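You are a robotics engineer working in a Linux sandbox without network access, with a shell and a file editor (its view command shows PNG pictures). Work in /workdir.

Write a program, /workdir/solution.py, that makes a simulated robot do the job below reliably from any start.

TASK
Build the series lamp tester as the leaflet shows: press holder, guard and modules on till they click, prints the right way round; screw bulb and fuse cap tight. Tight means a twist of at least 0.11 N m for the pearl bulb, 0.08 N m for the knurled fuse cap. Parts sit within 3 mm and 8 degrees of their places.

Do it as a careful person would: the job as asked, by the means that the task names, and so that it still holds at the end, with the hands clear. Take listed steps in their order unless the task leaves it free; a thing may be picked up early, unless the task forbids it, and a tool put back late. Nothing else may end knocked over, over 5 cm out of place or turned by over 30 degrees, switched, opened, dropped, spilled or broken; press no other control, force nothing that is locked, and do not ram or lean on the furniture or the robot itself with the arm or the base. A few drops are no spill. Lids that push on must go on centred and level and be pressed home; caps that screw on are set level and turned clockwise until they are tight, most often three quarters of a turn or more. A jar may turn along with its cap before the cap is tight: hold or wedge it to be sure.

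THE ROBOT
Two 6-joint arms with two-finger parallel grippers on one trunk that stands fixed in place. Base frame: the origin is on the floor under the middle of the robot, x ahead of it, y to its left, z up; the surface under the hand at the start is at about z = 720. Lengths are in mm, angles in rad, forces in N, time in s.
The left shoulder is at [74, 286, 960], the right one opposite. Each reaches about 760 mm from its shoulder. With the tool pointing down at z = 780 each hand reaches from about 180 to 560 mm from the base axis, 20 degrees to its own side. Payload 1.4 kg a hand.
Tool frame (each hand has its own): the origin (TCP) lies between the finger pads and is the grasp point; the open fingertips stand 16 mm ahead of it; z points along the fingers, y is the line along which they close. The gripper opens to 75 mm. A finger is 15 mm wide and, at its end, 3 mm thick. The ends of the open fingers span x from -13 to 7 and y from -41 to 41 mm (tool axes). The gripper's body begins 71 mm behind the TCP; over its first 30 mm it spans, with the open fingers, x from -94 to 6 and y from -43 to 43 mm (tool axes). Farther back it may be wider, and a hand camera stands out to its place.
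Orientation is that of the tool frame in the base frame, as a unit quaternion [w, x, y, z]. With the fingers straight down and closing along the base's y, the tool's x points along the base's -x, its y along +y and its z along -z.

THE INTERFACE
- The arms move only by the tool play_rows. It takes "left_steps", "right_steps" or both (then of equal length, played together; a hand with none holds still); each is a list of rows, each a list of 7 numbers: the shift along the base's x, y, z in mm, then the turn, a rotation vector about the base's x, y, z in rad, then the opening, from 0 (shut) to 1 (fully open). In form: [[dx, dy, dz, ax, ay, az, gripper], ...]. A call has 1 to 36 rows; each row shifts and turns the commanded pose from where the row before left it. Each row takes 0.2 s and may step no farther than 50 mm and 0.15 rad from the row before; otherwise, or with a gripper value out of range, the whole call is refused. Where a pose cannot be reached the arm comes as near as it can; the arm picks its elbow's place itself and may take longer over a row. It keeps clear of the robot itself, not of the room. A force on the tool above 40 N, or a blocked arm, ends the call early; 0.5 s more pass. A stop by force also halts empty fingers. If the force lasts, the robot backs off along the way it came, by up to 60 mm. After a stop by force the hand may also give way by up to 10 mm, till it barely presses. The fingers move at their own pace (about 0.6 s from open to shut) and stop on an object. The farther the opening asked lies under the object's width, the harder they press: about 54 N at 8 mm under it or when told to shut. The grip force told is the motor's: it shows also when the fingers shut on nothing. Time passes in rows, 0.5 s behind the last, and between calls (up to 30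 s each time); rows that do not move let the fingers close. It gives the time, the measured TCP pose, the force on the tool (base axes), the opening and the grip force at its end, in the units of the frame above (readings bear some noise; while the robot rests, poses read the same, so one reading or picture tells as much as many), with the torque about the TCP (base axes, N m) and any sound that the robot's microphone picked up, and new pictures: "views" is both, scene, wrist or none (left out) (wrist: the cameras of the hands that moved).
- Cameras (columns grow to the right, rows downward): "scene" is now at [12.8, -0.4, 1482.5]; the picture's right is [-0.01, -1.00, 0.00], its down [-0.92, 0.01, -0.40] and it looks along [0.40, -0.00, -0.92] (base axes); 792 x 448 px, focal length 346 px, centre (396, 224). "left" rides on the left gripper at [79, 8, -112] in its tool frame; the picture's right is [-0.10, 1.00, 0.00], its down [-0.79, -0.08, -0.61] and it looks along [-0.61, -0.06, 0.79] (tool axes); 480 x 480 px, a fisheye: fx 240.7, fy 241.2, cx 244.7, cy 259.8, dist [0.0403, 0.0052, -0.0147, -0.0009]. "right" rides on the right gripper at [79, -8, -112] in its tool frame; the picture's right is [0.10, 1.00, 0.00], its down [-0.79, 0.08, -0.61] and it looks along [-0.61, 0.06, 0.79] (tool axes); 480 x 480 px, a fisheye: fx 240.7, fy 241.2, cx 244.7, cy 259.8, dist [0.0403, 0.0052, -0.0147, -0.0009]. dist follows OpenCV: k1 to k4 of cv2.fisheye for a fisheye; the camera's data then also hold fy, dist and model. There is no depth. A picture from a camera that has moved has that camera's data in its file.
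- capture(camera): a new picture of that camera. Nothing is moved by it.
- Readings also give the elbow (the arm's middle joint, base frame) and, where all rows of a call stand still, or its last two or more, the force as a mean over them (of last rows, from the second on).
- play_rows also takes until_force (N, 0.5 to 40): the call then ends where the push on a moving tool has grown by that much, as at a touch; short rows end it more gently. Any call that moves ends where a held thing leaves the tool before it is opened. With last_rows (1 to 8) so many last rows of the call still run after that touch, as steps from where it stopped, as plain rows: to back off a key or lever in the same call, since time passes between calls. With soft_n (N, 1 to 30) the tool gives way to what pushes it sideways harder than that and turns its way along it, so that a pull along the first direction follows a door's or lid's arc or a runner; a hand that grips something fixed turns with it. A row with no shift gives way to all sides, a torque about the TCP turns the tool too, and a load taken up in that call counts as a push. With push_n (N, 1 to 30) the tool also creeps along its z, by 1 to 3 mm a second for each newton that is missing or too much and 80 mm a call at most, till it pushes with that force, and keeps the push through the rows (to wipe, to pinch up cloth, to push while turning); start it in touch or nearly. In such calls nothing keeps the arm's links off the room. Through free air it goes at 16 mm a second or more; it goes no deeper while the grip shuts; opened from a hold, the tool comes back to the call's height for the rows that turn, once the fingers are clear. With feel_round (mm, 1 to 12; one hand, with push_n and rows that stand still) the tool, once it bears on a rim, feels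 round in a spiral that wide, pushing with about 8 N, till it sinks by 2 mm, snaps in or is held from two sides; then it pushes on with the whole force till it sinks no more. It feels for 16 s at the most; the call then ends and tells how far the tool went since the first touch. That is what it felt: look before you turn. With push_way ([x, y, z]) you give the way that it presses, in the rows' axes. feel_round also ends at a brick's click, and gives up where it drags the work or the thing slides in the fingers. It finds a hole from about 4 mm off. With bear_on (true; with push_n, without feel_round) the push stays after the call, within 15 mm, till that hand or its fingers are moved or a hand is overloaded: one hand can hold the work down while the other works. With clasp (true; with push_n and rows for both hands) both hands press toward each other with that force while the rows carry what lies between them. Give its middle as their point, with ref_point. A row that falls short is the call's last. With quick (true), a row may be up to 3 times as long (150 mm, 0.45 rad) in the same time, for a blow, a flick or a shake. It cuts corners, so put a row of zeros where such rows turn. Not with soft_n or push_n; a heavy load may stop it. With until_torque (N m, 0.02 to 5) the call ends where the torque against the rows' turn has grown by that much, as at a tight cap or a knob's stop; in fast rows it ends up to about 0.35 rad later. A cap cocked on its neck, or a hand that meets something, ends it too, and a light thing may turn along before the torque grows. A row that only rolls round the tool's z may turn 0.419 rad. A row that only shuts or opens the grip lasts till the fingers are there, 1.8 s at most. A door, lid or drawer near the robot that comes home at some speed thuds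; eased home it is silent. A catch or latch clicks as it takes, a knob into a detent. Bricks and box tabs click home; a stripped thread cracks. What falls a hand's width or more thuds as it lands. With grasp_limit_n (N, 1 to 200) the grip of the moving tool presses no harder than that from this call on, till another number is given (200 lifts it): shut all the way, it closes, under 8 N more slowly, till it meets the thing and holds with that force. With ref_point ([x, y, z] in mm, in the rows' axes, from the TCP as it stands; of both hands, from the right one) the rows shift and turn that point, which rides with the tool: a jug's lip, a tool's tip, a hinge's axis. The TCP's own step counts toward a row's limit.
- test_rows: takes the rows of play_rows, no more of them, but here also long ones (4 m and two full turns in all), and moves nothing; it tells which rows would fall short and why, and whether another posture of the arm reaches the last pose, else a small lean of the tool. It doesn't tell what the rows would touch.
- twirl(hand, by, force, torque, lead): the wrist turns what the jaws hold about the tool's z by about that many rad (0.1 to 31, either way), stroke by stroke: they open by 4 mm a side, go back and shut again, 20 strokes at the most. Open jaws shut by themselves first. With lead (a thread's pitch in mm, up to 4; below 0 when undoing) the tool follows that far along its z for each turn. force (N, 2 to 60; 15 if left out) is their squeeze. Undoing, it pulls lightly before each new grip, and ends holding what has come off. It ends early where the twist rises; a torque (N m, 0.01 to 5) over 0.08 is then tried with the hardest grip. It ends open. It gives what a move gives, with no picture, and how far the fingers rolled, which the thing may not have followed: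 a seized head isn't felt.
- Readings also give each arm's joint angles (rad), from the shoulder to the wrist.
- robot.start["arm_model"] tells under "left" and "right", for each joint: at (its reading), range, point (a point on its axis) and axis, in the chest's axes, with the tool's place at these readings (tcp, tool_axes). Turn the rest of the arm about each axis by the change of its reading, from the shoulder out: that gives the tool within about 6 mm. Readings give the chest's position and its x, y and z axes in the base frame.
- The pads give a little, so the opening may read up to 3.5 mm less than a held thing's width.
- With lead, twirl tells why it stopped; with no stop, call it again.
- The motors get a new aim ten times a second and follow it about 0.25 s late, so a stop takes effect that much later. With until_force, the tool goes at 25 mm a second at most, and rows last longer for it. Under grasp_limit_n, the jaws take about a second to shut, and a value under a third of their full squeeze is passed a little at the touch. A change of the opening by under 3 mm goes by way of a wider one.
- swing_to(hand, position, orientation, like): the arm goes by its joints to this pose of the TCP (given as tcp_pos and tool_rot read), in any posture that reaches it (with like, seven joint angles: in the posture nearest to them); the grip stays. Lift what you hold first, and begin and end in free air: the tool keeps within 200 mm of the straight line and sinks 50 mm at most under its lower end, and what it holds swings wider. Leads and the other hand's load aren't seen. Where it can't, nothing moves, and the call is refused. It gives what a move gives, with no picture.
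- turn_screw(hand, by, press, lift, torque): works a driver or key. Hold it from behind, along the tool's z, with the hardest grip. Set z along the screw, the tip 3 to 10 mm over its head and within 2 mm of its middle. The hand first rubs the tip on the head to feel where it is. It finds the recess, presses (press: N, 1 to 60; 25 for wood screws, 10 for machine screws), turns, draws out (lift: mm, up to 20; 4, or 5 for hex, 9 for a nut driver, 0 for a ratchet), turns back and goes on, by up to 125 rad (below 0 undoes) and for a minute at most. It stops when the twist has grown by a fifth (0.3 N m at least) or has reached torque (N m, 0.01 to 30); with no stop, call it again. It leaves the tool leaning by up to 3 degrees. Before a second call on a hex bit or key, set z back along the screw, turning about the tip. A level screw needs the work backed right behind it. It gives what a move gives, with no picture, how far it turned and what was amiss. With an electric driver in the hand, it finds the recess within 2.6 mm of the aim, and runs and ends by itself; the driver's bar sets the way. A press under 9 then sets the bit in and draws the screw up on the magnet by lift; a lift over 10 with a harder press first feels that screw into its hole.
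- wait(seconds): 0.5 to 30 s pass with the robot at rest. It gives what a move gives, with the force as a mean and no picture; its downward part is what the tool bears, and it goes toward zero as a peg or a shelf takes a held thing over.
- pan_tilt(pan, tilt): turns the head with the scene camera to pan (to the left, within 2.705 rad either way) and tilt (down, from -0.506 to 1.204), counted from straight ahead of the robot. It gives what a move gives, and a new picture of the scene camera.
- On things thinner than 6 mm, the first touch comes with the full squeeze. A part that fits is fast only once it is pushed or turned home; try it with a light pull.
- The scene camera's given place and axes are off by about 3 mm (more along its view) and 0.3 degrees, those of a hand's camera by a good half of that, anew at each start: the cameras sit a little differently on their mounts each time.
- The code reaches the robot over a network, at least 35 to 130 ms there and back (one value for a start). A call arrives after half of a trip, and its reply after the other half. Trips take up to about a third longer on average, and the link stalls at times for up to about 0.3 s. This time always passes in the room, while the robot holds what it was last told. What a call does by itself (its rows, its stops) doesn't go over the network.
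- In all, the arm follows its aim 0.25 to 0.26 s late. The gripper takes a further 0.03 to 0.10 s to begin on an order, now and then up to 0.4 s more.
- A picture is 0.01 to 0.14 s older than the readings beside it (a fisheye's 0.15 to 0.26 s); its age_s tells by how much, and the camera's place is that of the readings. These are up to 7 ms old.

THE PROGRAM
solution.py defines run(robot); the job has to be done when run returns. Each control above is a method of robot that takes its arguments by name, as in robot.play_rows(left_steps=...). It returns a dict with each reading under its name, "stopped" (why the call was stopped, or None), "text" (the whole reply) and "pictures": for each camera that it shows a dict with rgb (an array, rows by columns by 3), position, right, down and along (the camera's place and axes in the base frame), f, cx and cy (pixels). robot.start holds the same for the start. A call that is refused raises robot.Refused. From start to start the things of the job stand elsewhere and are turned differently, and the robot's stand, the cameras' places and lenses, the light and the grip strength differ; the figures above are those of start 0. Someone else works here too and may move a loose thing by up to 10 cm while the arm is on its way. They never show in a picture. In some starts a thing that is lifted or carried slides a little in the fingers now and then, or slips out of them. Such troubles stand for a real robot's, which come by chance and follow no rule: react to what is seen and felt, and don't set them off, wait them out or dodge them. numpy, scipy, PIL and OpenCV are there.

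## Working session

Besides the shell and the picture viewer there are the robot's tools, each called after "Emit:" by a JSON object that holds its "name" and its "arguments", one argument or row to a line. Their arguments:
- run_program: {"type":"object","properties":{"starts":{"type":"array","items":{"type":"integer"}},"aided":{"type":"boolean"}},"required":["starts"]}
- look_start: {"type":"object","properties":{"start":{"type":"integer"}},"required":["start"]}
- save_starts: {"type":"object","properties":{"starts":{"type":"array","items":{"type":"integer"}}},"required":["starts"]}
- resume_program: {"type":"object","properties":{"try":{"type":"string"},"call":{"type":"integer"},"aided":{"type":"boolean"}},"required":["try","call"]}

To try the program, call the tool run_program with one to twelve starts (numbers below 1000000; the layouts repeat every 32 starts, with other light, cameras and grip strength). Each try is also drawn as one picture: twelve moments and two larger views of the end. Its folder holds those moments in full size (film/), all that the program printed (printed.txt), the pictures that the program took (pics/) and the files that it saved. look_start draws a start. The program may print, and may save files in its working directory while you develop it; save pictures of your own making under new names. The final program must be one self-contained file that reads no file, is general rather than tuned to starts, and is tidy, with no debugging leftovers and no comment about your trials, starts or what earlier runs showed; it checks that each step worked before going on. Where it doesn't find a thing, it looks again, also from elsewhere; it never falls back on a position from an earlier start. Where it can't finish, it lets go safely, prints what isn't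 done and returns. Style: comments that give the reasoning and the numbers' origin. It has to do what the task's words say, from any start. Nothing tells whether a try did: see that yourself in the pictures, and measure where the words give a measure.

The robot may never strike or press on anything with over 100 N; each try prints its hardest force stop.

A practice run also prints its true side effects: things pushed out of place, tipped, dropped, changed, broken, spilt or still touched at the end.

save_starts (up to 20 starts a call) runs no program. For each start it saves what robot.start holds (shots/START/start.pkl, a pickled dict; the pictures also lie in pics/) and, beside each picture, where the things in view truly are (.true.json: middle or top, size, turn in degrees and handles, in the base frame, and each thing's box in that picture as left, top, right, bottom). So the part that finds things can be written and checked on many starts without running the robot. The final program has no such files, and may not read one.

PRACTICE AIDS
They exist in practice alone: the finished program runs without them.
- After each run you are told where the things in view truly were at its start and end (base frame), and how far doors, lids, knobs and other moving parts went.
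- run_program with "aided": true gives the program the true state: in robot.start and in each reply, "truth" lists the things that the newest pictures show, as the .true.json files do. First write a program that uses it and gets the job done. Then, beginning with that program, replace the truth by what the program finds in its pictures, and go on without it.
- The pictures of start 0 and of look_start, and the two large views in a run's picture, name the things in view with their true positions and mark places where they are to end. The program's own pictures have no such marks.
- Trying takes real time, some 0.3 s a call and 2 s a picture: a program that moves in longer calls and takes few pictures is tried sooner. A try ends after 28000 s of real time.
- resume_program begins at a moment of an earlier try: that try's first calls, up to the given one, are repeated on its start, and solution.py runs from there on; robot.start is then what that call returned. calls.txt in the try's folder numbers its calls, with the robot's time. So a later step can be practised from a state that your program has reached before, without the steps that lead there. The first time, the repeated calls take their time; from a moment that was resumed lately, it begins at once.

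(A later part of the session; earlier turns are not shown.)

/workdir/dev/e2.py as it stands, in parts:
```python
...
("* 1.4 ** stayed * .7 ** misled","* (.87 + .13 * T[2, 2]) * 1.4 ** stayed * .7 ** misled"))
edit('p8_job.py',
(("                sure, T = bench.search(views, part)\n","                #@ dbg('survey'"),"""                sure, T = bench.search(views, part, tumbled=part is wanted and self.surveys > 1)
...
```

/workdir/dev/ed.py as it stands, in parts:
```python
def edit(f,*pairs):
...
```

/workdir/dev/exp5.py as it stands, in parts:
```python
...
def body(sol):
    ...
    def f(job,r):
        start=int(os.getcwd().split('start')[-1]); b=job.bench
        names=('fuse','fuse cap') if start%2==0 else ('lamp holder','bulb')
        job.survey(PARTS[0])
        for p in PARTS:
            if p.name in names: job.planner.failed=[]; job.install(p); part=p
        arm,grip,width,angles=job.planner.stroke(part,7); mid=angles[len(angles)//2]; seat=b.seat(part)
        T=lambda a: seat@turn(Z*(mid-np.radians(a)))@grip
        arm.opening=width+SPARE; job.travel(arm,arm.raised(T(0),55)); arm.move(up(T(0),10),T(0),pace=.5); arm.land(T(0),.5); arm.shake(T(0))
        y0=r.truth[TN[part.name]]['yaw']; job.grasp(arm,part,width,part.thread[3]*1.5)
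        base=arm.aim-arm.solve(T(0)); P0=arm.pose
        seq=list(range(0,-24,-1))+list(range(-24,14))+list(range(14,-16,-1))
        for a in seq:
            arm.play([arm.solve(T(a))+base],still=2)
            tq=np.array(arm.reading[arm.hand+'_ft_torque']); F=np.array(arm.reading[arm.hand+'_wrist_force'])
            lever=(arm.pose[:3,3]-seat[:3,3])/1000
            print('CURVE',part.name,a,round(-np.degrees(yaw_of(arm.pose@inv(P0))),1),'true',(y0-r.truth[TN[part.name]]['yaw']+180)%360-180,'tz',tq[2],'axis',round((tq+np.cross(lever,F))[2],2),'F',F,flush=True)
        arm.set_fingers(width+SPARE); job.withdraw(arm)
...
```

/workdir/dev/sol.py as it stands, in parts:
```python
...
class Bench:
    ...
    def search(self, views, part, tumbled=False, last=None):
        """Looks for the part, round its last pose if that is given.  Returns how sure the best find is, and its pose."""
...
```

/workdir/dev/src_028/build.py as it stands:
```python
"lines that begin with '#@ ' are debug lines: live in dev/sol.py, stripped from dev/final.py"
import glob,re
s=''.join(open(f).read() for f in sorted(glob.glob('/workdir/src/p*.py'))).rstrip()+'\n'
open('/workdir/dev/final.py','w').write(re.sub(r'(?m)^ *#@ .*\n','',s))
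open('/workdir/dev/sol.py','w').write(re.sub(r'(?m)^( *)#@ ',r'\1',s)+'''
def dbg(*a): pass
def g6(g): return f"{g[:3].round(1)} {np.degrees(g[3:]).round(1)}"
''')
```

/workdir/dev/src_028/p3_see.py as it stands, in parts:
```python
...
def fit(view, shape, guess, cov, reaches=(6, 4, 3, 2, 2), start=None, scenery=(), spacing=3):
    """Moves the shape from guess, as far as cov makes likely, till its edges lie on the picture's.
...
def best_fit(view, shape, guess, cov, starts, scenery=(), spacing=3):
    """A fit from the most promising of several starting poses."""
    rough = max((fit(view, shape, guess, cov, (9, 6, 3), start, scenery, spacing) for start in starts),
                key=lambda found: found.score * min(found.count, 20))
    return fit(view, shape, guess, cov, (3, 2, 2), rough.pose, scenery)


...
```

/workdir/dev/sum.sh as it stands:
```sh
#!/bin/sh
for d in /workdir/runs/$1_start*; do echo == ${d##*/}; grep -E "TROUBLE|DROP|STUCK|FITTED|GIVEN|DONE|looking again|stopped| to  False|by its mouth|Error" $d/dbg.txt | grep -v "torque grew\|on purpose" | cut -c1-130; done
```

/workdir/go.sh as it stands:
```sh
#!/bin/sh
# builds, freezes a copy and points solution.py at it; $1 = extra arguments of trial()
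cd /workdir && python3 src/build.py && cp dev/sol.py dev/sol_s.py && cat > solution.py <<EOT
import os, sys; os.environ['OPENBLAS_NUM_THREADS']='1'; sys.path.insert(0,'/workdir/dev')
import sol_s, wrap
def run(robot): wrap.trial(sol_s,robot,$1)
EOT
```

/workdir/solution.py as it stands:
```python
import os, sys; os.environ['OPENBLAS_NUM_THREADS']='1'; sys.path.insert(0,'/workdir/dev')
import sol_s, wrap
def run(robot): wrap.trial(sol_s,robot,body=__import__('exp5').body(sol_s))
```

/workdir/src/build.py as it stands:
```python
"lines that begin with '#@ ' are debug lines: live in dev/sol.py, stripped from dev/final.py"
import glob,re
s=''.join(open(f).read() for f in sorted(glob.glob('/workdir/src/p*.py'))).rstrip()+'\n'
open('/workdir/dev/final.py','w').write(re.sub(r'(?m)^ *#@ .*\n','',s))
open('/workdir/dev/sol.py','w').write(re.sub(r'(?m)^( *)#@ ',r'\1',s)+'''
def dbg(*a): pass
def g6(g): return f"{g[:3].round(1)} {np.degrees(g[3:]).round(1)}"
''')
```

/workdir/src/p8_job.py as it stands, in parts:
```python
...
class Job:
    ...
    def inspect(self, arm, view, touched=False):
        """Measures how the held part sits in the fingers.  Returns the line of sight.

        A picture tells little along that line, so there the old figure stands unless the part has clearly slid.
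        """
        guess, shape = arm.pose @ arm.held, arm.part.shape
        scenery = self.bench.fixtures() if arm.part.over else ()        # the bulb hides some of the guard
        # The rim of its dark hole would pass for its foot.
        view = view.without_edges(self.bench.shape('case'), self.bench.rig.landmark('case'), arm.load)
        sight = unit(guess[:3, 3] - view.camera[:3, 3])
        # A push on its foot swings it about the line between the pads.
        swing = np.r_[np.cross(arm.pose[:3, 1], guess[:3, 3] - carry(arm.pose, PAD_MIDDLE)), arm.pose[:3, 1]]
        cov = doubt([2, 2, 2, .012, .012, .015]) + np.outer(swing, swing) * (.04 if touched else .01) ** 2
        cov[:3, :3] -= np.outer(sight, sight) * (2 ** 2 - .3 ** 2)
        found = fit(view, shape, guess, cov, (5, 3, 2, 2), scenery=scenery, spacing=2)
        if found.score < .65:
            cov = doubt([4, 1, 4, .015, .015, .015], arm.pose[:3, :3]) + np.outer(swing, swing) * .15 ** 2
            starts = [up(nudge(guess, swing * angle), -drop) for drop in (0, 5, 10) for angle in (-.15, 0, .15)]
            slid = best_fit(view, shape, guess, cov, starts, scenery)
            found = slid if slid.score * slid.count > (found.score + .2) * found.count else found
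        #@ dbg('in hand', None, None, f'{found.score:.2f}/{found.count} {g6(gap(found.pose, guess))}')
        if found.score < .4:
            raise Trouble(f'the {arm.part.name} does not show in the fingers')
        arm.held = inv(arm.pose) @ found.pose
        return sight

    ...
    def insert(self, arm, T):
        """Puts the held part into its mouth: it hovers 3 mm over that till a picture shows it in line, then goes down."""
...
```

```bash
cd /workdir; python3 - <<'E'
import sys; sys.path.insert(0,'/workdir/dev')
from ed import edit
edit('p3_see.py',
('''    """A fit from the most promising of several starting poses."""
    rough = max((fit(view, shape, guess, cov, (9, 6, 3), start, scenery, spacing) for start in starts),
                key=lambda found: found.score * min(found.count, 20))
    return fit(view, shape, guess, cov, (3, 2, 2), rough.pose, scenery)
''','''    """The best fit from several starting poses.  Only the three most promising are followed to the end."""
    def merit(found):
        return found.score * min(found.count, 20)
    rough = sorted((fit(view, shape, guess, cov, (9, 6, 3), start, scenery, spacing) for start in starts), key=merit)
    return max((fit(view, shape, guess, cov, (3, 2, 2), found.pose, scenery) for found in rough[:-4:-1]), key=merit)
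'''))
edit('p8_job.py',("for drop in (0, 5, 10) for angle","for drop in (-4, 0, 5, 10) for angle"))
E
python3 src/build.py; cd dev; export OPENBLAS_NUM_THREADS=1; timeout 500 python3 y7.py 026 027 | cut -c1-220
```

```text
voltmeter 16 worst change [1.8 0.6 0.6 0.5 0.4 0.4 0.4 0.3 0.2 0.2 0.2 0.2] tilt err [1.4 1.2 1.  0.8 0.8 0.7 0.7 0.7 0.6 0.4 0.4 0.4]
switch 16 worst change [1.7 1.  1.  0.8 0.7 0.6 0.5 0.5 0.5 0.5 0.4 0.4] tilt err [2.6 1.9 1.8 1.8 1.8 1.8 1.7 1.5 1.4 1.3 0.9 0.9]
outlet 16 worst change [1.  0.8 0.8 0.7 0.6 0.5 0.5 0.5 0.5 0.5 0.4 0.4] tilt err [0.9 0.9 0.8 0.8 0.8 0.7 0.7 0.6 0.6 0.6 0.5 0.5]
fuse 16 worst change [0. 0. 0. 0. 0. 0. 0. 0. 0. 0. 0. 0.] tilt err [1.5 0.9 0.8 0.8 0.7 0.7 0.7 0.7 0.6 0.6 0.5 0.4]
fuse cap 16 worst change [0.4 0.3 0.3 0.3 0.2 0.2 0.1 0.1 0.1 0.1 0.1 0.1] tilt err [0.8 0.8 0.8 0.8 0.8 0.7 0.7 0.6 0.5 0.4 0.4 0.3]
lamp holder 16 worst change [1.5 0.8 0.7 0.5 0.5 0.4 0.4 0.3 0.2 0.2 0.2 0.2] tilt err [2.8 1.9 1.8 1.8 1.7 1.5 1.4 1.1 0.9 0.9 0.8 0.8]
bulb 16 worst change [1.1 0.9 0.9 0.8 0.5 0.5 0.5 0.5 0.3 0.2 0.1 0.1] tilt err [3.  1.8 1.7 1.4 0.9 0.9 0.9 0.8 0.8 0.7 0.7 0.6]
guard 17 worst change [2.1 1.2 0.2 0.2 0.2 0.2 0.2 0.1 0.1 0.1 0.1 0.1] tilt err [1.  0.9 0.8 0.6 0.6 0.5 0.5 0.4 0.4 0.4 0.3 0.3]
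```

```bash
cd /workdir; python3 - <<'E'
import glob,re
for name in ('fuse cap','bulb'):
  for f in sorted(glob.glob('runs/02[5678]_start*/dbg.txt')):
    L=open(f).read().split('\n')
    i=next((k for k,l in enumerate(L) if f'check {name}' in l),None)
    if i is None: continue
    j=max(k for k in range(i) if 'offset' in L[k])
    w=[re.search(r'\[.*?\]',l).group(0) for l in L[j+1:i] if 'went' in l]
    print(f.split('/')[1][:12],name[-4:],'hover',re.search(r'\[.*?\]',L[j]).group(0),L[j].split('|')[1].split('yaw')[0],'n',len(w),w[-1],'->',L[i].split('|')[1][6:].replace('yaw',''))
E
```

```text
025_start257  cap hover [-1.8  0.4 17.7]  true [-1.  0. 17.]  n 8 [1.3 1.1 5.8] -> [-4.  2.  2.]  12 tilt 13
025_start258  cap hover [-0.6  0.5 18.2]  true [ 0.  1. 18.]  n 8 [-1.4  0.2  5. ] -> [0. 0. 5.]  2 tilt 0
025_start259  cap hover [-0.1 -0.3 19.1]  true [ 0.  0. 19.]  n 6 [ 0.2 -0.7  4.5] -> [0. 0. 5.]  70 tilt 0
025_start260  cap hover [-1.   0.4 19.3]  true [-2.  0. 20.]  n 5 [ 0.7 -0.1  3.3] -> [0. 0. 5.]  -88 tilt 0
025_start261  cap hover [-1.2  0.7 17.9]  true [-1.  1. 17.]  n 5 [-0.1  0.5  5. ] -> [0. 0. 5.]  106 tilt 0
025_start262  cap hover [-1.2 -0.9 18.2]  true [-1.  0. 18.]  n 5 [0.6 0.7 6.2] -> [1. 0. 5.]  59 tilt 0
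025_start263  cap hover [-0.8  1.  19.3]  true [ 0.  2. 19.]  n 5 [-0.7  0.3  4.5] -> [0. 0. 5.]  -165 tilt 0
025_start272  cap hover [-0.4 -0.3 17.3]  true [-1. -1. 18.]  n 6 [-0.   0.9  2.8] -> [0. 0. 5.]  -162 tilt 0
026_start273  cap hover [-0.9 -0.3 18.3]  true [ 0. -1. 18.]  n 8 [-1.2 -0.2  4.1] -> [0. 0. 5.]  -121 tilt 0
026_start274  cap hover [-0.1  0.  20.3]  true [ 1.  1. 20.]  n 7 [0.7 0.6 6.5] -> [4. 3. 1.]  -19 tilt 17
026_start276  cap hover [-0.4 -1.4 19.5]  true [ 0. -1. 19.]  n 6 [ 0.  -0.4  4.5] -> [0. 0. 5.]  -8 tilt 0
026_start277  cap hover [-1.9  0.4 17.5]  true [-2.  0. 18.]  n 8 [-1.2  0.5  3.9] -> [0. 0. 5.]  89 tilt 0
026_start278  cap hover [-0.7 -0.9 17.5]  true [-1.  0. 17.]  n 5 [0.6 0.6 3.9] -> [0. 0. 5.]  74 tilt 0
026_start279  cap hover [-0.6 -0.2 18.6]  true [-1.  0. 18.]  n 5 [ 0.6 -0.8  5.5] -> [0. 0. 5.]  -18 tilt 0
026_start280  cap hover [-1.1 -1.  18.5]  true [-1. -1. 18.]  n 5 [0.  0.5 4.8] -> [0. 0. 5.]  -6 tilt 0
026_start281  cap hover [-0.6  0.9 19.8]  true [-1.  1. 20.]  n 5 [-0.2  0.4  3.8] -> [0. 0. 5.]  31 tilt 0
027_start265  cap hover [-1.5  0.5 17.7]  true [-1.  1. 18.]  n 8 [-1.   0.2  3.4] -> [0. 0. 5.]  122 tilt 0
027_start267  cap hover [-0.5 -1.2 18.6]  true [-1. -1. 20.]  n 5 [ 0.4 -0.4  2.9] -> [0. 0. 5.]  -44 tilt 0
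027_start282  cap hover [ 0.4  0.7 19.5]  true [ 0.  0. 21.]  n 5 [ 0.7 -0.1  3.2] -> [0. 0. 5.]  -106 tilt 0
027_start283  cap hover [-0.3 -1.4 19.7]  true [-1. -2. 20.]  n 5 [-0.1 -0.6  5.2] -> [-1. -5.  1.]  -153 tilt 15
027_start284  cap hover [-0.6 -1.  16.9]  true [-1. -1. 17.]  n 6 [0.2 0.6 3.4] -> [0. 0. 5.]  -161 tilt 0
027_start285  cap hover [ 0.6 -1.2 19.8]  true [ 0. -1. 21.]  n 5 [-0.2  0.6  3.3] -> [0. 0. 5.]  -136 tilt 0
027_start286  cap hover [-1.5  0.3 16.8]  true [-2.  1. 17.]  n 5 [ 0.1 -0.1  4.1] -> [0. 0. 5.]  154 tilt 0
027_start287  cap hover [-0.3 -1.4 18.4]  true [ 0.  0. 19.]  n 5 [ 0.1 -0.1  4.1] -> [0. 0. 5.]  -67 tilt 0
028_start282  cap hover [-1.   0.6 18.9]  true [-2.  0. 19.]  n 5 [-0.   1.   3.8] -> [0. 0. 5.]  -107 tilt 0
028_start284  cap hover [ 0.3 -0.4 19.3]  true [ 0.  0. 19.]  n 5 [ 0.2 -0.   4.1] -> [0. 0. 5.]  -179 tilt 0
025_start257 bulb hover [-0.8 -0.5 25.4]  true [ 1. -1. 23.]  n 8 [-0.8  1.8 10.1] -> [0. 0. 9.]  3 tilt 0
025_start258 bulb hover [-1.3  1.3 25.9]  true [-1.  1. 24.]  n 5 [-0.3  0.4 10.6] -> [0. 0. 9.]  139 tilt 0
025_start259 bulb hover [-1.5 -0.4 27.8]  true [-2. -1. 27.]  n 5 [0.5 0.5 9.8] -> [0. 0. 9.]  148 tilt 0
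025_start260 bulb hover [-0.8 -0.4 28.7]  true [ 1. -1. 27.]  n 8 [-1.   1.4 10.1] -> [0. 0. 9.]  -130 tilt 0
025_start261 bulb hover [-0.5 -0.5 28.2]  true [ 0. -1. 28.]  n 7 [-0.5  0.6  9.2] -> [0. 0. 9.]  -171 tilt 0
025_start262 bulb hover [-1.   0.7 25.9]  true [-3.  1. 25.]  n 8 [2.2 1.3 8.8] -> [0. 0. 9.]  -178 tilt 0
025_start263 bulb hover [-0.5  0.5 26.5]  true [ 0.  0. 26.]  n 8 [-1.   0.4  9.4] -> [0. 0. 9.]  20 tilt 0
025_start272 bulb hover [-0.4  1.3 27.5]  true [ 0.  2. 27.]  n 5 [0.6 0.4 8.3] -> [0. 0. 9.]  -154 tilt 0
026_start273 bulb hover [-0.7  0.5 26.9]  true [ 0.  1. 26.]  n 5 [-0.7 -0.2  9.8] -> [0. 0. 9.]  -49 tilt 0
026_start274 bulb hover [-1.  -0.8 26.8]  true [ 0. -2. 25.]  n 8 [-1.6  1.1  9.6] -> [0. 0. 9.]  118 tilt 0
026_start276 bulb hover [-1.5 -0.1 26.8]  true [-1.  1. 27.]  n 5 [-0.4 -0.3  8.4] -> [0. 0. 9.]  -173 tilt 0
026_start277 bulb hover [-1.6 -0.2 27.1]  true [-1.  0. 26.]  n 5 [-0.1 -0.2  9.3] -> [0. 0. 9.]  5 tilt 0
026_start278 bulb hover [-1.3 -0.7 25.4]  true [-1.  0. 24.]  n 5 [-1.2 -0.9 10.2] -> [0. 0. 9.]  15 tilt 0
026_start279 bulb hover [-0.3  1.5 29. ]  true [ 1.  0. 27.]  n 5 [-0.8  0.4 10.6] -> [0. 0. 9.]  161 tilt 0
026_start280 bulb hover [-0.7  1.6 27. ]  true [-1.  1. 26.]  n 5 [-0.1 -0.7  9.7] -> [0. 0. 9.]  -115 tilt 0
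026_start281 bulb hover [-0.7  1.1 26.1]  true [ 0.  1. 26.]  n 5 [-0.1 -0.4  8.2] -> [0. 0. 9.]  142 tilt 0
027_start265 bulb hover [-0.9 -0.3 25.1]  true [-1.  0. 26.]  n 5 [0.5 0.7 6.9] -> [0. 0. 9.]  94 tilt 0
027_start267 bulb hover [-0.5  0.4 25.2]  true [ 1.  0. 24.]  n 8 [-0.8  1.6  8.7] -> [0. 0. 9.]  -47 tilt 0
027_start282 bulb hover [-0.2 -0.2 27.8]  true [ 0.  0. 28.]  n 5 [0.5 0.2 8.5] -> [0. 0. 9.]  22 tilt 0
027_start283 bulb hover [-0.3  0.  26. ]  true [-1. -1. 25.]  n 5 [-0.2  0.3  8.7] -> [0. 0. 9.]  153 tilt 0
027_start284 bulb hover [-1.2  0.4 25.1]  true [-1.  0. 25.]  n 5 [-0.2  0.6  8.8] -> [0. 0. 9.]  -67 tilt 0
027_start285 bulb hover [-0.  -0.3 26.2]  true [ 2.  0. 31.]  n 8 [-1.5 -0.7  3.7] -> [0. 0. 9.]  170 tilt 0
027_start286 bulb hover [-0.9  0.4 26.4]  true [ 0.  1. 25.]  n 5 [-0.6 -0.4  9.6] -> [0. 0. 9.]  59 tilt 0
027_start287 bulb hover [-1.7  0.2 27. ]  true [-1.  0. 27.]  n 8 [-1.  -0.2  6.8] -> [0. 0. 9.]  75 tilt 0
028_start283 bulb hover [-0.2 -0.6 27.2]  true [ 0.  0. 26.]  n 6 [-0.4  0.3  8.6] -> [0. 0. 9.]  152 tilt 0
028_start285 bulb hover [-0.1  0.2 25.7]  true [ 0.  0. 25.]  n 5 [ 0.5 -0.3  8.5] -> [0. 0. 9.]  170 tilt 0
```

```bash
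cd /workdir; sed -i 's/seq=list(range(0,-24,-1))+list(range(-24,14))+list(range(14,-16,-1))/seq=[3,6,9,12,15,12,10,9,8,7,6,5,4]/; s/if start%2==0 else/if start>=288 else/' dev/exp5.py; ./go.sh "body=__import__('exp5').body(sol_s)"
```

```text
(no output)
```

Emit:
{"name": "run_program", "arguments": {
  "starts": [265,283,267,277,297,315,316,309],
  "aided": true
}}

```text
start 265: the program ran to its end; ended at 346 s after 144 calls; force stops 0; side effects: none; picture: runs/029_start265/film.png
truly, at the start (base frame, mm): voltmeter middle [659.0, -484.0, 753.0], turned -100.0 degrees; switch module middle [669.0, -404.0, 754.0], turned -100.0 degrees; outlet module middle [565.0, -472.0, 751.0], turned -100.0 degrees; knurled fuse cap middle [465.0, -342.0, 731.0], turned -28.0 degrees; lamp holder middle [464.0, 194.0, 773.0], turned -78.0 degrees; pearl bulb middle [382.0, -142.0, 757.0], turned 79.0 degrees; bulb guard middle [561.0, 174.0, 794.0], turned -78.0 degrees; lamp parts pad middle [517.0, 165.0, 732.0], turned -78.0 degrees; module pad middle [616.0, -440.0, 728.0], turned -100.0 degrees; tester case middle [615.0, -200.0, 750.0], turned -90.0 degrees
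truly, at the end (base frame, mm): voltmeter middle [659.0, -484.0, 753.0], turned -100.0 degrees; switch module middle [669.0, -404.0, 754.0], turned -100.0 degrees; outlet module middle [565.0, -472.0, 751.0], turned -100.0 degrees; knurled fuse cap middle [465.0, -342.0, 731.0], turned -28.0 degrees; lamp holder middle [627.0, -132.0, 781.0], turned -78.0 degrees; pearl bulb middle [627.0, -132.0, 823.0], turned -173.0 degrees; bulb guard middle [561.0, 174.0, 794.0], turned -78.0 degrees; module pad middle [616.0, -440.0, 728.0], turned -100.0 degrees; lamp parts pad middle [517.0, 165.0, 732.0], turned -78.0 degrees; tester case middle [615.0, -200.0, 750.0], turned -90.0 degrees
fitted 2

start 283: the program ran to its end; ended at 350 s after 144 calls; force stops 0; side effects: none; picture: runs/029_start283/film.png
truly, at the start (base frame, mm): beige fuse middle [464.0, -280.0, 739.0], turned -96.0 degrees; voltmeter middle [367.0, -241.0, 737.0], turned 5.0 degrees; switch module middle [566.0, -296.0, 754.0], turned -96.0 degrees; outlet module middle [467.0, -371.0, 751.0], turned -96.0 degrees; knurled fuse cap middle [664.0, -136.0, 731.0], turned 113.0 degrees; lamp holder middle [411.0, 315.0, 773.0], turned -106.0 degrees; pearl bulb middle [645.0, -11.0, 757.0], turned 63.0 degrees; bulb guard middle [486.0, 251.0, 794.0], turned -106.0 degrees; lamp parts pad middle [443.0, 264.0, 732.0], turned -106.0 degrees; module pad middle [516.0, -336.0, 728.0], turned -96.0 degrees
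truly, at the end (base frame, mm): beige fuse middle [464.0, -280.0, 739.0], turned -96.0 degrees; voltmeter middle [367.0, -241.0, 737.0], turned 5.0 degrees; switch module middle [566.0, -296.0, 754.0], turned -96.0 degrees; outlet module middle [467.0, -371.0, 751.0], turned -96.0 degrees; knurled fuse cap middle [664.0, -136.0, 731.0], turned 113.0 degrees; lamp holder middle [527.0, -32.0, 781.0], turned -76.0 degrees; pearl bulb middle [527.0, -32.0, 823.0], turned -114.0 degrees; bulb guard middle [486.0, 251.0, 794.0], turned -106.0 degrees; lamp parts pad middle [443.0, 264.0, 732.0], turned -106.0 degrees; module pad middle [516.0, -336.0, 728.0], turned -96.0 degrees; tester case middle [515.0, -100.0, 750.0], turned -90.0 degrees
fitted 2

start 267: the program ran to its end; ended at 365 s after 146 calls; force stops 0; side effects: none; picture: runs/029_start267/film.png
truly, at the start (base frame, mm): voltmeter middle [414.0, -238.0, 737.0], turned 18.0 degrees; switch module middle [600.0, -184.0, 754.0], turned -90.0 degrees; outlet module middle [510.0, -270.0, 751.0], turned -90.0 degrees; knurled fuse cap middle [458.0, 55.0, 731.0], turned -134.0 degrees; lamp holder middle [531.0, 386.0, 773.0], turned -91.0 degrees; pearl bulb middle [424.0, 352.0, 757.0], turned -167.0 degrees; bulb guard middle [621.0, 345.0, 794.0], turned -91.0 degrees; tester case middle [565.0, 0.0, 750.0], turned -90.0 degrees; module pad middle [555.0, -230.0, 728.0], turned -90.0 degrees; lamp parts pad middle [576.0, 345.0, 732.0], turned -91.0 degrees
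truly, at the end (base frame, mm): beige fuse middle [497.0, -180.0, 739.0], turned -90.0 degrees; voltmeter middle [414.0, -238.0, 737.0], turned 18.0 degrees; switch module middle [600.0, -184.0, 754.0], turned -90.0 degrees; knurled fuse cap middle [458.0, 55.0, 731.0], turned -134.0 degrees; lamp holder middle [577.0, 68.0, 781.0], turned -75.0 degrees; pearl bulb middle [577.0, 68.0, 823.0], turned 64.0 degrees; bulb guard middle [621.0, 345.0, 794.0], turned -91.0 degrees; lamp parts pad middle [576.0, 345.0, 732.0], turned -91.0 degrees; module pad middle [555.0, -230.0, 728.0], turned -90.0 degrees
fitted 2

start 277: the program ran to its end; ended at 106 s after 48 calls; force stops 0; side effects: none; picture: runs/029_start277/film.png
truly, at the start (base frame, mm): voltmeter middle [620.0, -6.0, 737.0], turned -63.0 degrees; switch module middle [490.0, -136.0, 754.0], turned -97.0 degrees; outlet module middle [391.0, -209.0, 751.0], turned -97.0 degrees; knurled fuse cap middle [369.0, 123.0, 731.0], turned 10.0 degrees; lamp holder middle [335.0, 460.0, 773.0], turned -63.0 degrees; pearl bulb middle [453.0, 274.0, 757.0], turned -115.0 degrees; bulb guard middle [433.0, 465.0, 794.0], turned -63.0 degrees; module pad middle [440.0, -175.0, 728.0], turned -97.0 degrees; tester case middle [465.0, 50.0, 750.0], turned -90.0 degrees; lamp parts pad middle [393.0, 445.0, 732.0], turned -63.0 degrees
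truly, at the end (base frame, mm): voltmeter middle [620.0, -6.0, 737.0], turned -63.0 degrees; switch module middle [490.0, -136.0, 754.0], turned -97.0 degrees; outlet module middle [391.0, -209.0, 751.0], turned -97.0 degrees; knurled fuse cap middle [369.0, 123.0, 731.0], turned 10.0 degrees; lamp holder middle [477.0, 118.0, 781.0], turned -17.0 degrees; pearl bulb middle [547.0, 228.0, 738.0], turned 175.0 degrees; bulb guard middle [433.0, 465.0, 794.0], turned -63.0 degrees; lamp parts pad middle [393.0, 445.0, 732.0], turned -63.0 degrees; tester case middle [465.0, 50.0, 750.0], turned -90.0 degrees; module pad middle [440.0, -175.0, 728.0], turned -97.0 degrees; lamp tester leaflet middle [773.0, 99.0, 853.0], turned -90.0 degrees
fitted 1

start 297: the program ran to its end; ended at 372 s after 151 calls; force stops 0; side effects: none; picture: runs/029_start297/film.png
truly, at the start (base frame, mm): voltmeter middle [659.0, -484.0, 753.0], turned -100.0 degrees; switch module middle [669.0, -404.0, 754.0], turned -100.0 degrees; outlet module middle [565.0, -472.0, 751.0], turned -100.0 degrees; knurled fuse cap middle [465.0, -342.0, 731.0], turned -28.0 degrees; lamp holder middle [464.0, 194.0, 773.0], turned -78.0 degrees; pearl bulb middle [382.0, -142.0, 757.0], turned 79.0 degrees; bulb guard middle [561.0, 174.0, 794.0], turned -78.0 degrees; module pad middle [616.0, -440.0, 728.0], turned -100.0 degrees; lamp parts pad middle [517.0, 165.0, 732.0], turned -78.0 degrees; tester case middle [615.0, -200.0, 750.0], turned -90.0 degrees
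truly, at the end (base frame, mm): voltmeter middle [659.0, -483.0, 753.0], turned -100.0 degrees; switch module middle [668.0, -404.0, 754.0], turned -100.0 degrees; outlet module middle [565.0, -472.0, 751.0], turned -100.0 degrees; knurled fuse cap middle [648.0, -288.0, 785.0], turned 39.0 degrees; lamp holder middle [464.0, 194.0, 773.0], turned -78.0 degrees; pearl bulb middle [382.0, -142.0, 757.0], turned 79.0 degrees; bulb guard middle [561.0, 174.0, 794.0], turned -78.0 degrees; module pad middle [616.0, -440.0, 728.0], turned -100.0 degrees; lamp parts pad middle [517.0, 165.0, 732.0], turned -78.0 degrees; tester case middle [615.0, -200.0, 750.0], turned -90.0 degrees
fitted 2

start 315: the program ran to its end; ended at 454 s after 188 calls; force stops 0; side effects: none; picture: runs/029_start315/film.png
truly, at the start (base frame, mm): beige fuse middle [464.0, -280.0, 739.0], turned -96.0 degrees; voltmeter middle [367.0, -241.0, 737.0], turned 5.0 degrees; switch module middle [566.0, -296.0, 754.0], turned -96.0 degrees; outlet module middle [467.0, -371.0, 751.0], turned -96.0 degrees; knurled fuse cap middle [664.0, -136.0, 731.0], turned 113.0 degrees; lamp holder middle [411.0, 315.0, 773.0], turned -106.0 degrees; pearl bulb middle [645.0, -11.0, 757.0], turned 63.0 degrees; bulb guard middle [486.0, 251.0, 794.0], turned -106.0 degrees; module pad middle [516.0, -336.0, 728.0], turned -96.0 degrees; lamp parts pad middle [443.0, 264.0, 732.0], turned -106.0 degrees; tester case middle [515.0, -100.0, 750.0], turned -90.0 degrees
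truly, at the end (base frame, mm): beige fuse middle [548.0, -188.0, 774.0], turned 124.0 degrees; voltmeter middle [367.0, -241.0, 737.0], turned 5.0 degrees; switch module middle [565.0, -296.0, 754.0], turned -96.0 degrees; outlet module middle [467.0, -371.0, 751.0], turned -96.0 degrees; knurled fuse cap middle [548.0, -188.0, 785.0], turned 114.0 degrees; lamp holder middle [411.0, 315.0, 773.0], turned -106.0 degrees; pearl bulb middle [645.0, -11.0, 757.0], turned 63.0 degrees; bulb guard middle [486.0, 251.0, 794.0], turned -106.0 degrees; lamp parts pad middle [443.0, 264.0, 732.0], turned -106.0 degrees; module pad middle [516.0, -336.0, 728.0], turned -96.0 degrees; tester case middle [515.0, -100.0, 750.0], turned -90.0 degrees
fitted 2

start 316: the program ran to its end; ended at 339 s after 145 calls; force stops 0; side effects: none; picture: runs/029_start316/film.png
truly, at the start (base frame, mm): beige fuse middle [462.0, -200.0, 739.0], turned -90.0 degrees; voltmeter middle [570.0, -285.0, 753.0], turned -90.0 degrees; switch module middle [565.0, -205.0, 754.0], turned -90.0 degrees; outlet module middle [475.0, -290.0, 751.0], turned -90.0 degrees; knurled fuse cap middle [401.0, -145.0, 731.0], turned 35.0 degrees; lamp holder middle [458.0, 396.0, 773.0], turned -94.0 degrees; pearl bulb middle [483.0, 157.0, 757.0], turned 172.0 degrees; bulb guard middle [545.0, 349.0, 794.0], turned -94.0 degrees; module pad middle [520.0, -250.0, 728.0], turned -90.0 degrees; lamp parts pad middle [500.0, 353.0, 732.0], turned -94.0 degrees; tester case middle [515.0, 0.0, 750.0], turned -90.0 degrees
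truly, at the end (base frame, mm): beige fuse middle [549.0, -88.0, 774.0], turned -134.0 degrees; voltmeter middle [570.0, -285.0, 753.0], turned -90.0 degrees; switch module middle [564.0, -205.0, 754.0], turned -90.0 degrees; outlet module middle [475.0, -290.0, 751.0], turned -90.0 degrees; knurled fuse cap middle [548.0, -88.0, 785.0], turned -20.0 degrees; lamp holder middle [458.0, 396.0, 773.0], turned -94.0 degrees; pearl bulb middle [483.0, 157.0, 757.0], turned 172.0 degrees; bulb guard middle [545.0, 349.0, 794.0], turned -94.0 degrees; lamp parts pad middle [500.0, 353.0, 732.0], turned -94.0 degrees; module pad middle [520.0, -250.0, 728.0], turned -90.0 degrees
fitted 2

start 309: the program ran to its end; ended at 425 s after 189 calls; force stops 0; side effects: none; picture: runs/029_start309/film.png
truly, at the start (base frame, mm): beige fuse middle [389.0, -119.0, 739.0], turned -97.0 degrees; voltmeter middle [620.0, -6.0, 737.0], turned -63.0 degrees; switch module middle [490.0, -136.0, 754.0], turned -97.0 degrees; outlet module middle [391.0, -209.0, 751.0], turned -97.0 degrees; knurled fuse cap middle [369.0, 123.0, 731.0], turned 10.0 degrees; lamp holder middle [335.0, 460.0, 773.0], turned -63.0 degrees; pearl bulb middle [453.0, 274.0, 757.0], turned -115.0 degrees; bulb guard middle [433.0, 465.0, 794.0], turned -63.0 degrees; lamp parts pad middle [393.0, 445.0, 732.0], turned -63.0 degrees; module pad middle [440.0, -175.0, 728.0], turned -97.0 degrees; tester case middle [465.0, 50.0, 750.0], turned -90.0 degrees
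truly, at the end (base frame, mm): beige fuse middle [498.0, -38.0, 774.0], turned 23.0 degrees; voltmeter middle [620.0, -6.0, 737.0], turned -63.0 degrees; switch module middle [490.0, -136.0, 754.0], turned -97.0 degrees; outlet module middle [390.0, -209.0, 751.0], turned -97.0 degrees; knurled fuse cap middle [498.0, -38.0, 785.0], turned 1.0 degrees; lamp holder middle [335.0, 460.0, 773.0], turned -63.0 degrees; pearl bulb middle [453.0, 274.0, 757.0], turned -115.0 degrees; bulb guard middle [433.0, 465.0, 794.0], turned -63.0 degrees; lamp parts pad middle [393.0, 445.0, 732.0], turned -63.0 degrees; module pad middle [440.0, -175.0, 728.0], turned -97.0 degrees; tester case middle [465.0, 50.0, 750.0], turned -90.0 degrees
fitted 2
```

```bash
cd /workdir; dev/sum.sh 029; for s in 265 283 267 297 315 316 309; do echo == $s; grep -E "stroke|tight" runs/029_start$s/dbg.txt | tail -4 | cut -c1-150; grep CURVE runs/029_start$s/dbg.txt | sed 's/fuse cap/cap/' | awk '{printf "%s:%s/%s  ", $3,$6,$8}'; echo; done; sed -n '/close bulb/,$p' runs/029_start277/dbg.txt | cut -c1-200 | grep -v "^ *File\|^    "
```

```text
== 029_start265
DONE 2 sim 346.1 wall 485 cpu 28 MB 228
== 029_start267
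DONE 2 sim 364.8 wall 540 cpu 25 MB 226
== 029_start277
DONE 1 sim 106.1 wall 190 cpu 24 MB 231
== 029_start283
DONE 2 sim 349.7 wall 534 cpu 28 MB 228
== 029_start297
DONE 2 sim 372.4 wall 524 cpu 26 MB 227
== 029_start309
DONE 2 sim 424.5 wall 588 cpu 28 MB 228
== 029_start315
78 t175 close fuse cap 0.23 by its mouth | err [ 5.4  6.1 -4.4] yaw 118 tilt 0/31
the fuse cap is not between the fingers; looking again
114 t247 close fuse cap 0.40 by its mouth | err [ 1.3 -1.9  5.6] yaw 166 tilt 14/12
116 t256 close fuse cap 0.45 by its mouth | err [1.4 1.9 5.7] yaw 152 tilt 14/12
DONE 2 sim 453.7 wall 643 cpu 35 MB 231
== 029_start316
DONE 2 sim 338.7 wall 520 cpu 27 MB 229
== 265
111 t291 stroke bulb True 1.56 of 1.57 h 1.9 w 43.0 9.1 [0.08, -0.07, 0.18] | true [0. 0. 0.] yaw -85 tilt 0
115 t300 stroke bulb False 0.05 of 1.57 h 1.0 w 43.4 13.7 [0.07, -0.01, -0.21] | true [0. 0. 0.] yaw -85 tilt 0
119 t306 stroke bulb True 0.52 of 1.57 h 1.0 w 42.9 11.2 [-0.03, 0.06, 0.26] | true [0. 0. 0.] yaw -88 tilt 0
the bulb is tight at 0.26 N m
3:0.0/0.53  6:0.0/0.58  9:0.0/0.6  12:0.0/0.62  15:0.0/0.57  12:0.0/0.13  10:-1.0/-0.1  9:-1.0/-0.21  8:-2.0/-0.24  7:-3.0/-0.2  6:-3.0/-0.26  5:-5.0/-0.21  4:-5.0/-0.19  
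== 283
109 t279 stroke bulb True 1.57 of 1.57 h 1.2 w 42.5 14.5 [0.05, 0.04, 0.05] | true [0. 0. 1.] yaw 63 tilt 0
113 t292 stroke bulb False 1.48 of 1.57 h 0.3 w 43.0 14.6 [0.04, 0.05, -0.17] | true [0. 0. 0.] yaw -22 tilt 0
117 t302 stroke bulb True 0.5 of 1.57 h 0 w 42.8 12.4 [0.01, 0.03, 0.35] | true [0. 0. 0.] yaw -28 tilt 0
the bulb is tight at 0.35 N m
3:0.0/0.39  6:0.0/0.62  9:0.0/0.69  12:0.0/0.73  15:0.0/0.72  12:0.0/0.23  10:0.0/-0.04  9:0.0/-0.12  8:0.0/-0.17  7:-1.0/-0.22  6:-2.0/-0.21  5:-3.0/-0.21  4:-4.0/-0.19  
== 267
111 t294 stroke bulb True 1.83 of 1.83 h 2.4 w 42.9 12.5 [0.0, -0.29, 0.04] | true [0. 0. 1.] yaw -149 tilt 0
115 t308 stroke bulb False 0.94 of 1.83 h 1.4 w 43.4 13.8 [0.1, 0.0, -0.15] | true [0. 0. 0.] yaw 157 tilt 0
119 t316 stroke bulb True 0.51 of 1.83 h 0.9 w 42.9 11.1 [0.03, 0.01, 0.3] | true [0. 0. 0.] yaw 148 tilt 0
the bulb is tight at 0.30 N m
3:1.0/0.47  6:1.0/0.63  9:1.0/0.68  12:1.0/0.62  15:1.0/0.58  12:1.0/0.13  10:0.0/-0.19  9:0.0/-0.28  8:-1.0/-0.2  7:-2.0/-0.2  6:-3.0/-0.19  5:-4.0/-0.24  4:-5.0/-0.19  
== 297
116 t302 stroke fuse cap True 1.56 of 1.57 h 0.6 w 20.8 27.5 [-0.12, 0.24, 0.06] | true [0. 0. 0.] yaw -148 tilt 0
120 t315 stroke fuse cap False 1.55 of 1.57 h 0.2 w 20.9 27.0 [0.04, -0.12, 0.12] | true [0. 0. 0.] yaw 123 tilt 0
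124 t325 stroke fuse cap True 0.49 of 1.57 h 0 w 20.6 25.7 [0.02, 0.0, 0.4] | true [0. 0. 0.] yaw 123 tilt 0
the fuse cap is tight at 0.40 N m
3:0.0/0.29  6:0.0/0.31  9:0.0/0.16  12:0.0/0.22  15:0.0/0.34  12:0.0/0.06  10:-1.0/-0.17  9:-1.0/-0.18  8:-2.0/-0.18  7:-4.0/-0.19  6:-4.0/-0.2  5:-6.0/-0.18  4:-6.0/-0.17  
== 315
155 t397 stroke fuse cap True 1.83 of 1.83 h 0.6 w 21.1 25.1 [0.16, -0.03, 0.01] | true [0. 0. 0.] yaw -129 tilt 0
159 t407 stroke fuse cap False 0.4 of 1.83 h 0.1 w 20.9 25.7 [0.0, -0.05, -0.11] | true [0. 0. 0.] yaw -153 tilt 0
163 t414 stroke fuse cap True 0.5 of 1.83 h 0.0 w 20.7 27.8 [0.01, 0.07, 0.37] | true [0. 0. 0.] yaw -160 tilt 0
the fuse cap is tight at 0.37 N m
3:0.0/0.3  6:1.0/0.36  9:1.0/0.45  12:1.0/0.45  15:1.0/0.43  12:0.0/0.09  10:0.0/-0.14  9:0.0/-0.19  8:-1.0/-0.19  7:-2.0/-0.15  6:-3.0/-0.14  5:-4.0/-0.15  4:-5.0/-0.17  
== 316
114 t287 stroke fuse cap True 1.83 of 1.83 h 0.4 w 21.2 26.6 [0.0, -0.09, 0.05] | true [0. 0. 0.] yaw 91 tilt 0
118 t297 stroke fuse cap False 0.29 of 1.83 h 0 w 20.7 28.1 [-0.03, 0.12, -0.14] | true [0. 0. 0.] yaw 74 tilt 0
122 t304 stroke fuse cap True 0.51 of 1.83 h 0 w 20.7 26.2 [-0.04, 0.1, 0.31] | true [0. 0. 0.] yaw 64 tilt 0
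the fuse cap is tight at 0.31 N m
3:0.0/0.31  6:0.0/0.45  9:0.0/0.5  12:0.0/0.52  15:0.0/0.44  12:0.0/0.04  10:-1.0/-0.18  9:-2.0/-0.17  8:-3.0/-0.2  7:-3.0/-0.19  6:-5.0/-0.15  5:-5.0/-0.2  4:-7.0/-0.22  
== 309
154 t364 stroke fuse cap True 0.52 of 1.83 h 0 w 20.7 28.4 [0.04, 0.01, 0.18] | true [0. 0. 0.] yaw 87 tilt 0
158 t370 stroke fuse cap False 0.03 of 1.83 h 0 w 21.0 28.9 [-0.05, -0.12, -0.17] | true [0. 0. 0.] yaw 88 tilt 0
162 t376 stroke fuse cap True 0.52 of 1.83 h 0 w 20.6 28.4 [-0.04, 0.06, 0.19] | true [0. 0. 0.] yaw 87 tilt 0
the fuse cap is tight at 0.19 N m
3:1.0/0.25  6:1.0/0.27  9:1.0/0.34  12:1.0/0.42  15:1.0/0.52  12:0.0/0.17  10:0.0/0.0  9:0.0/-0.14  8:0.0/-0.2  7:-1.0/-0.18  6:-2.0/-0.14  5:-3.0/-0.18  4:-4.0/-0.19  
48 t106 close bulb 0.08 | err [-27.4   5.   10.8] yaw 95 tilt 0/79
Traceback (most recent call last):
sol_s.Trouble: the bulb is not where it was
DONE 1 sim 106.1 wall 190 cpu 24 MB 231
```

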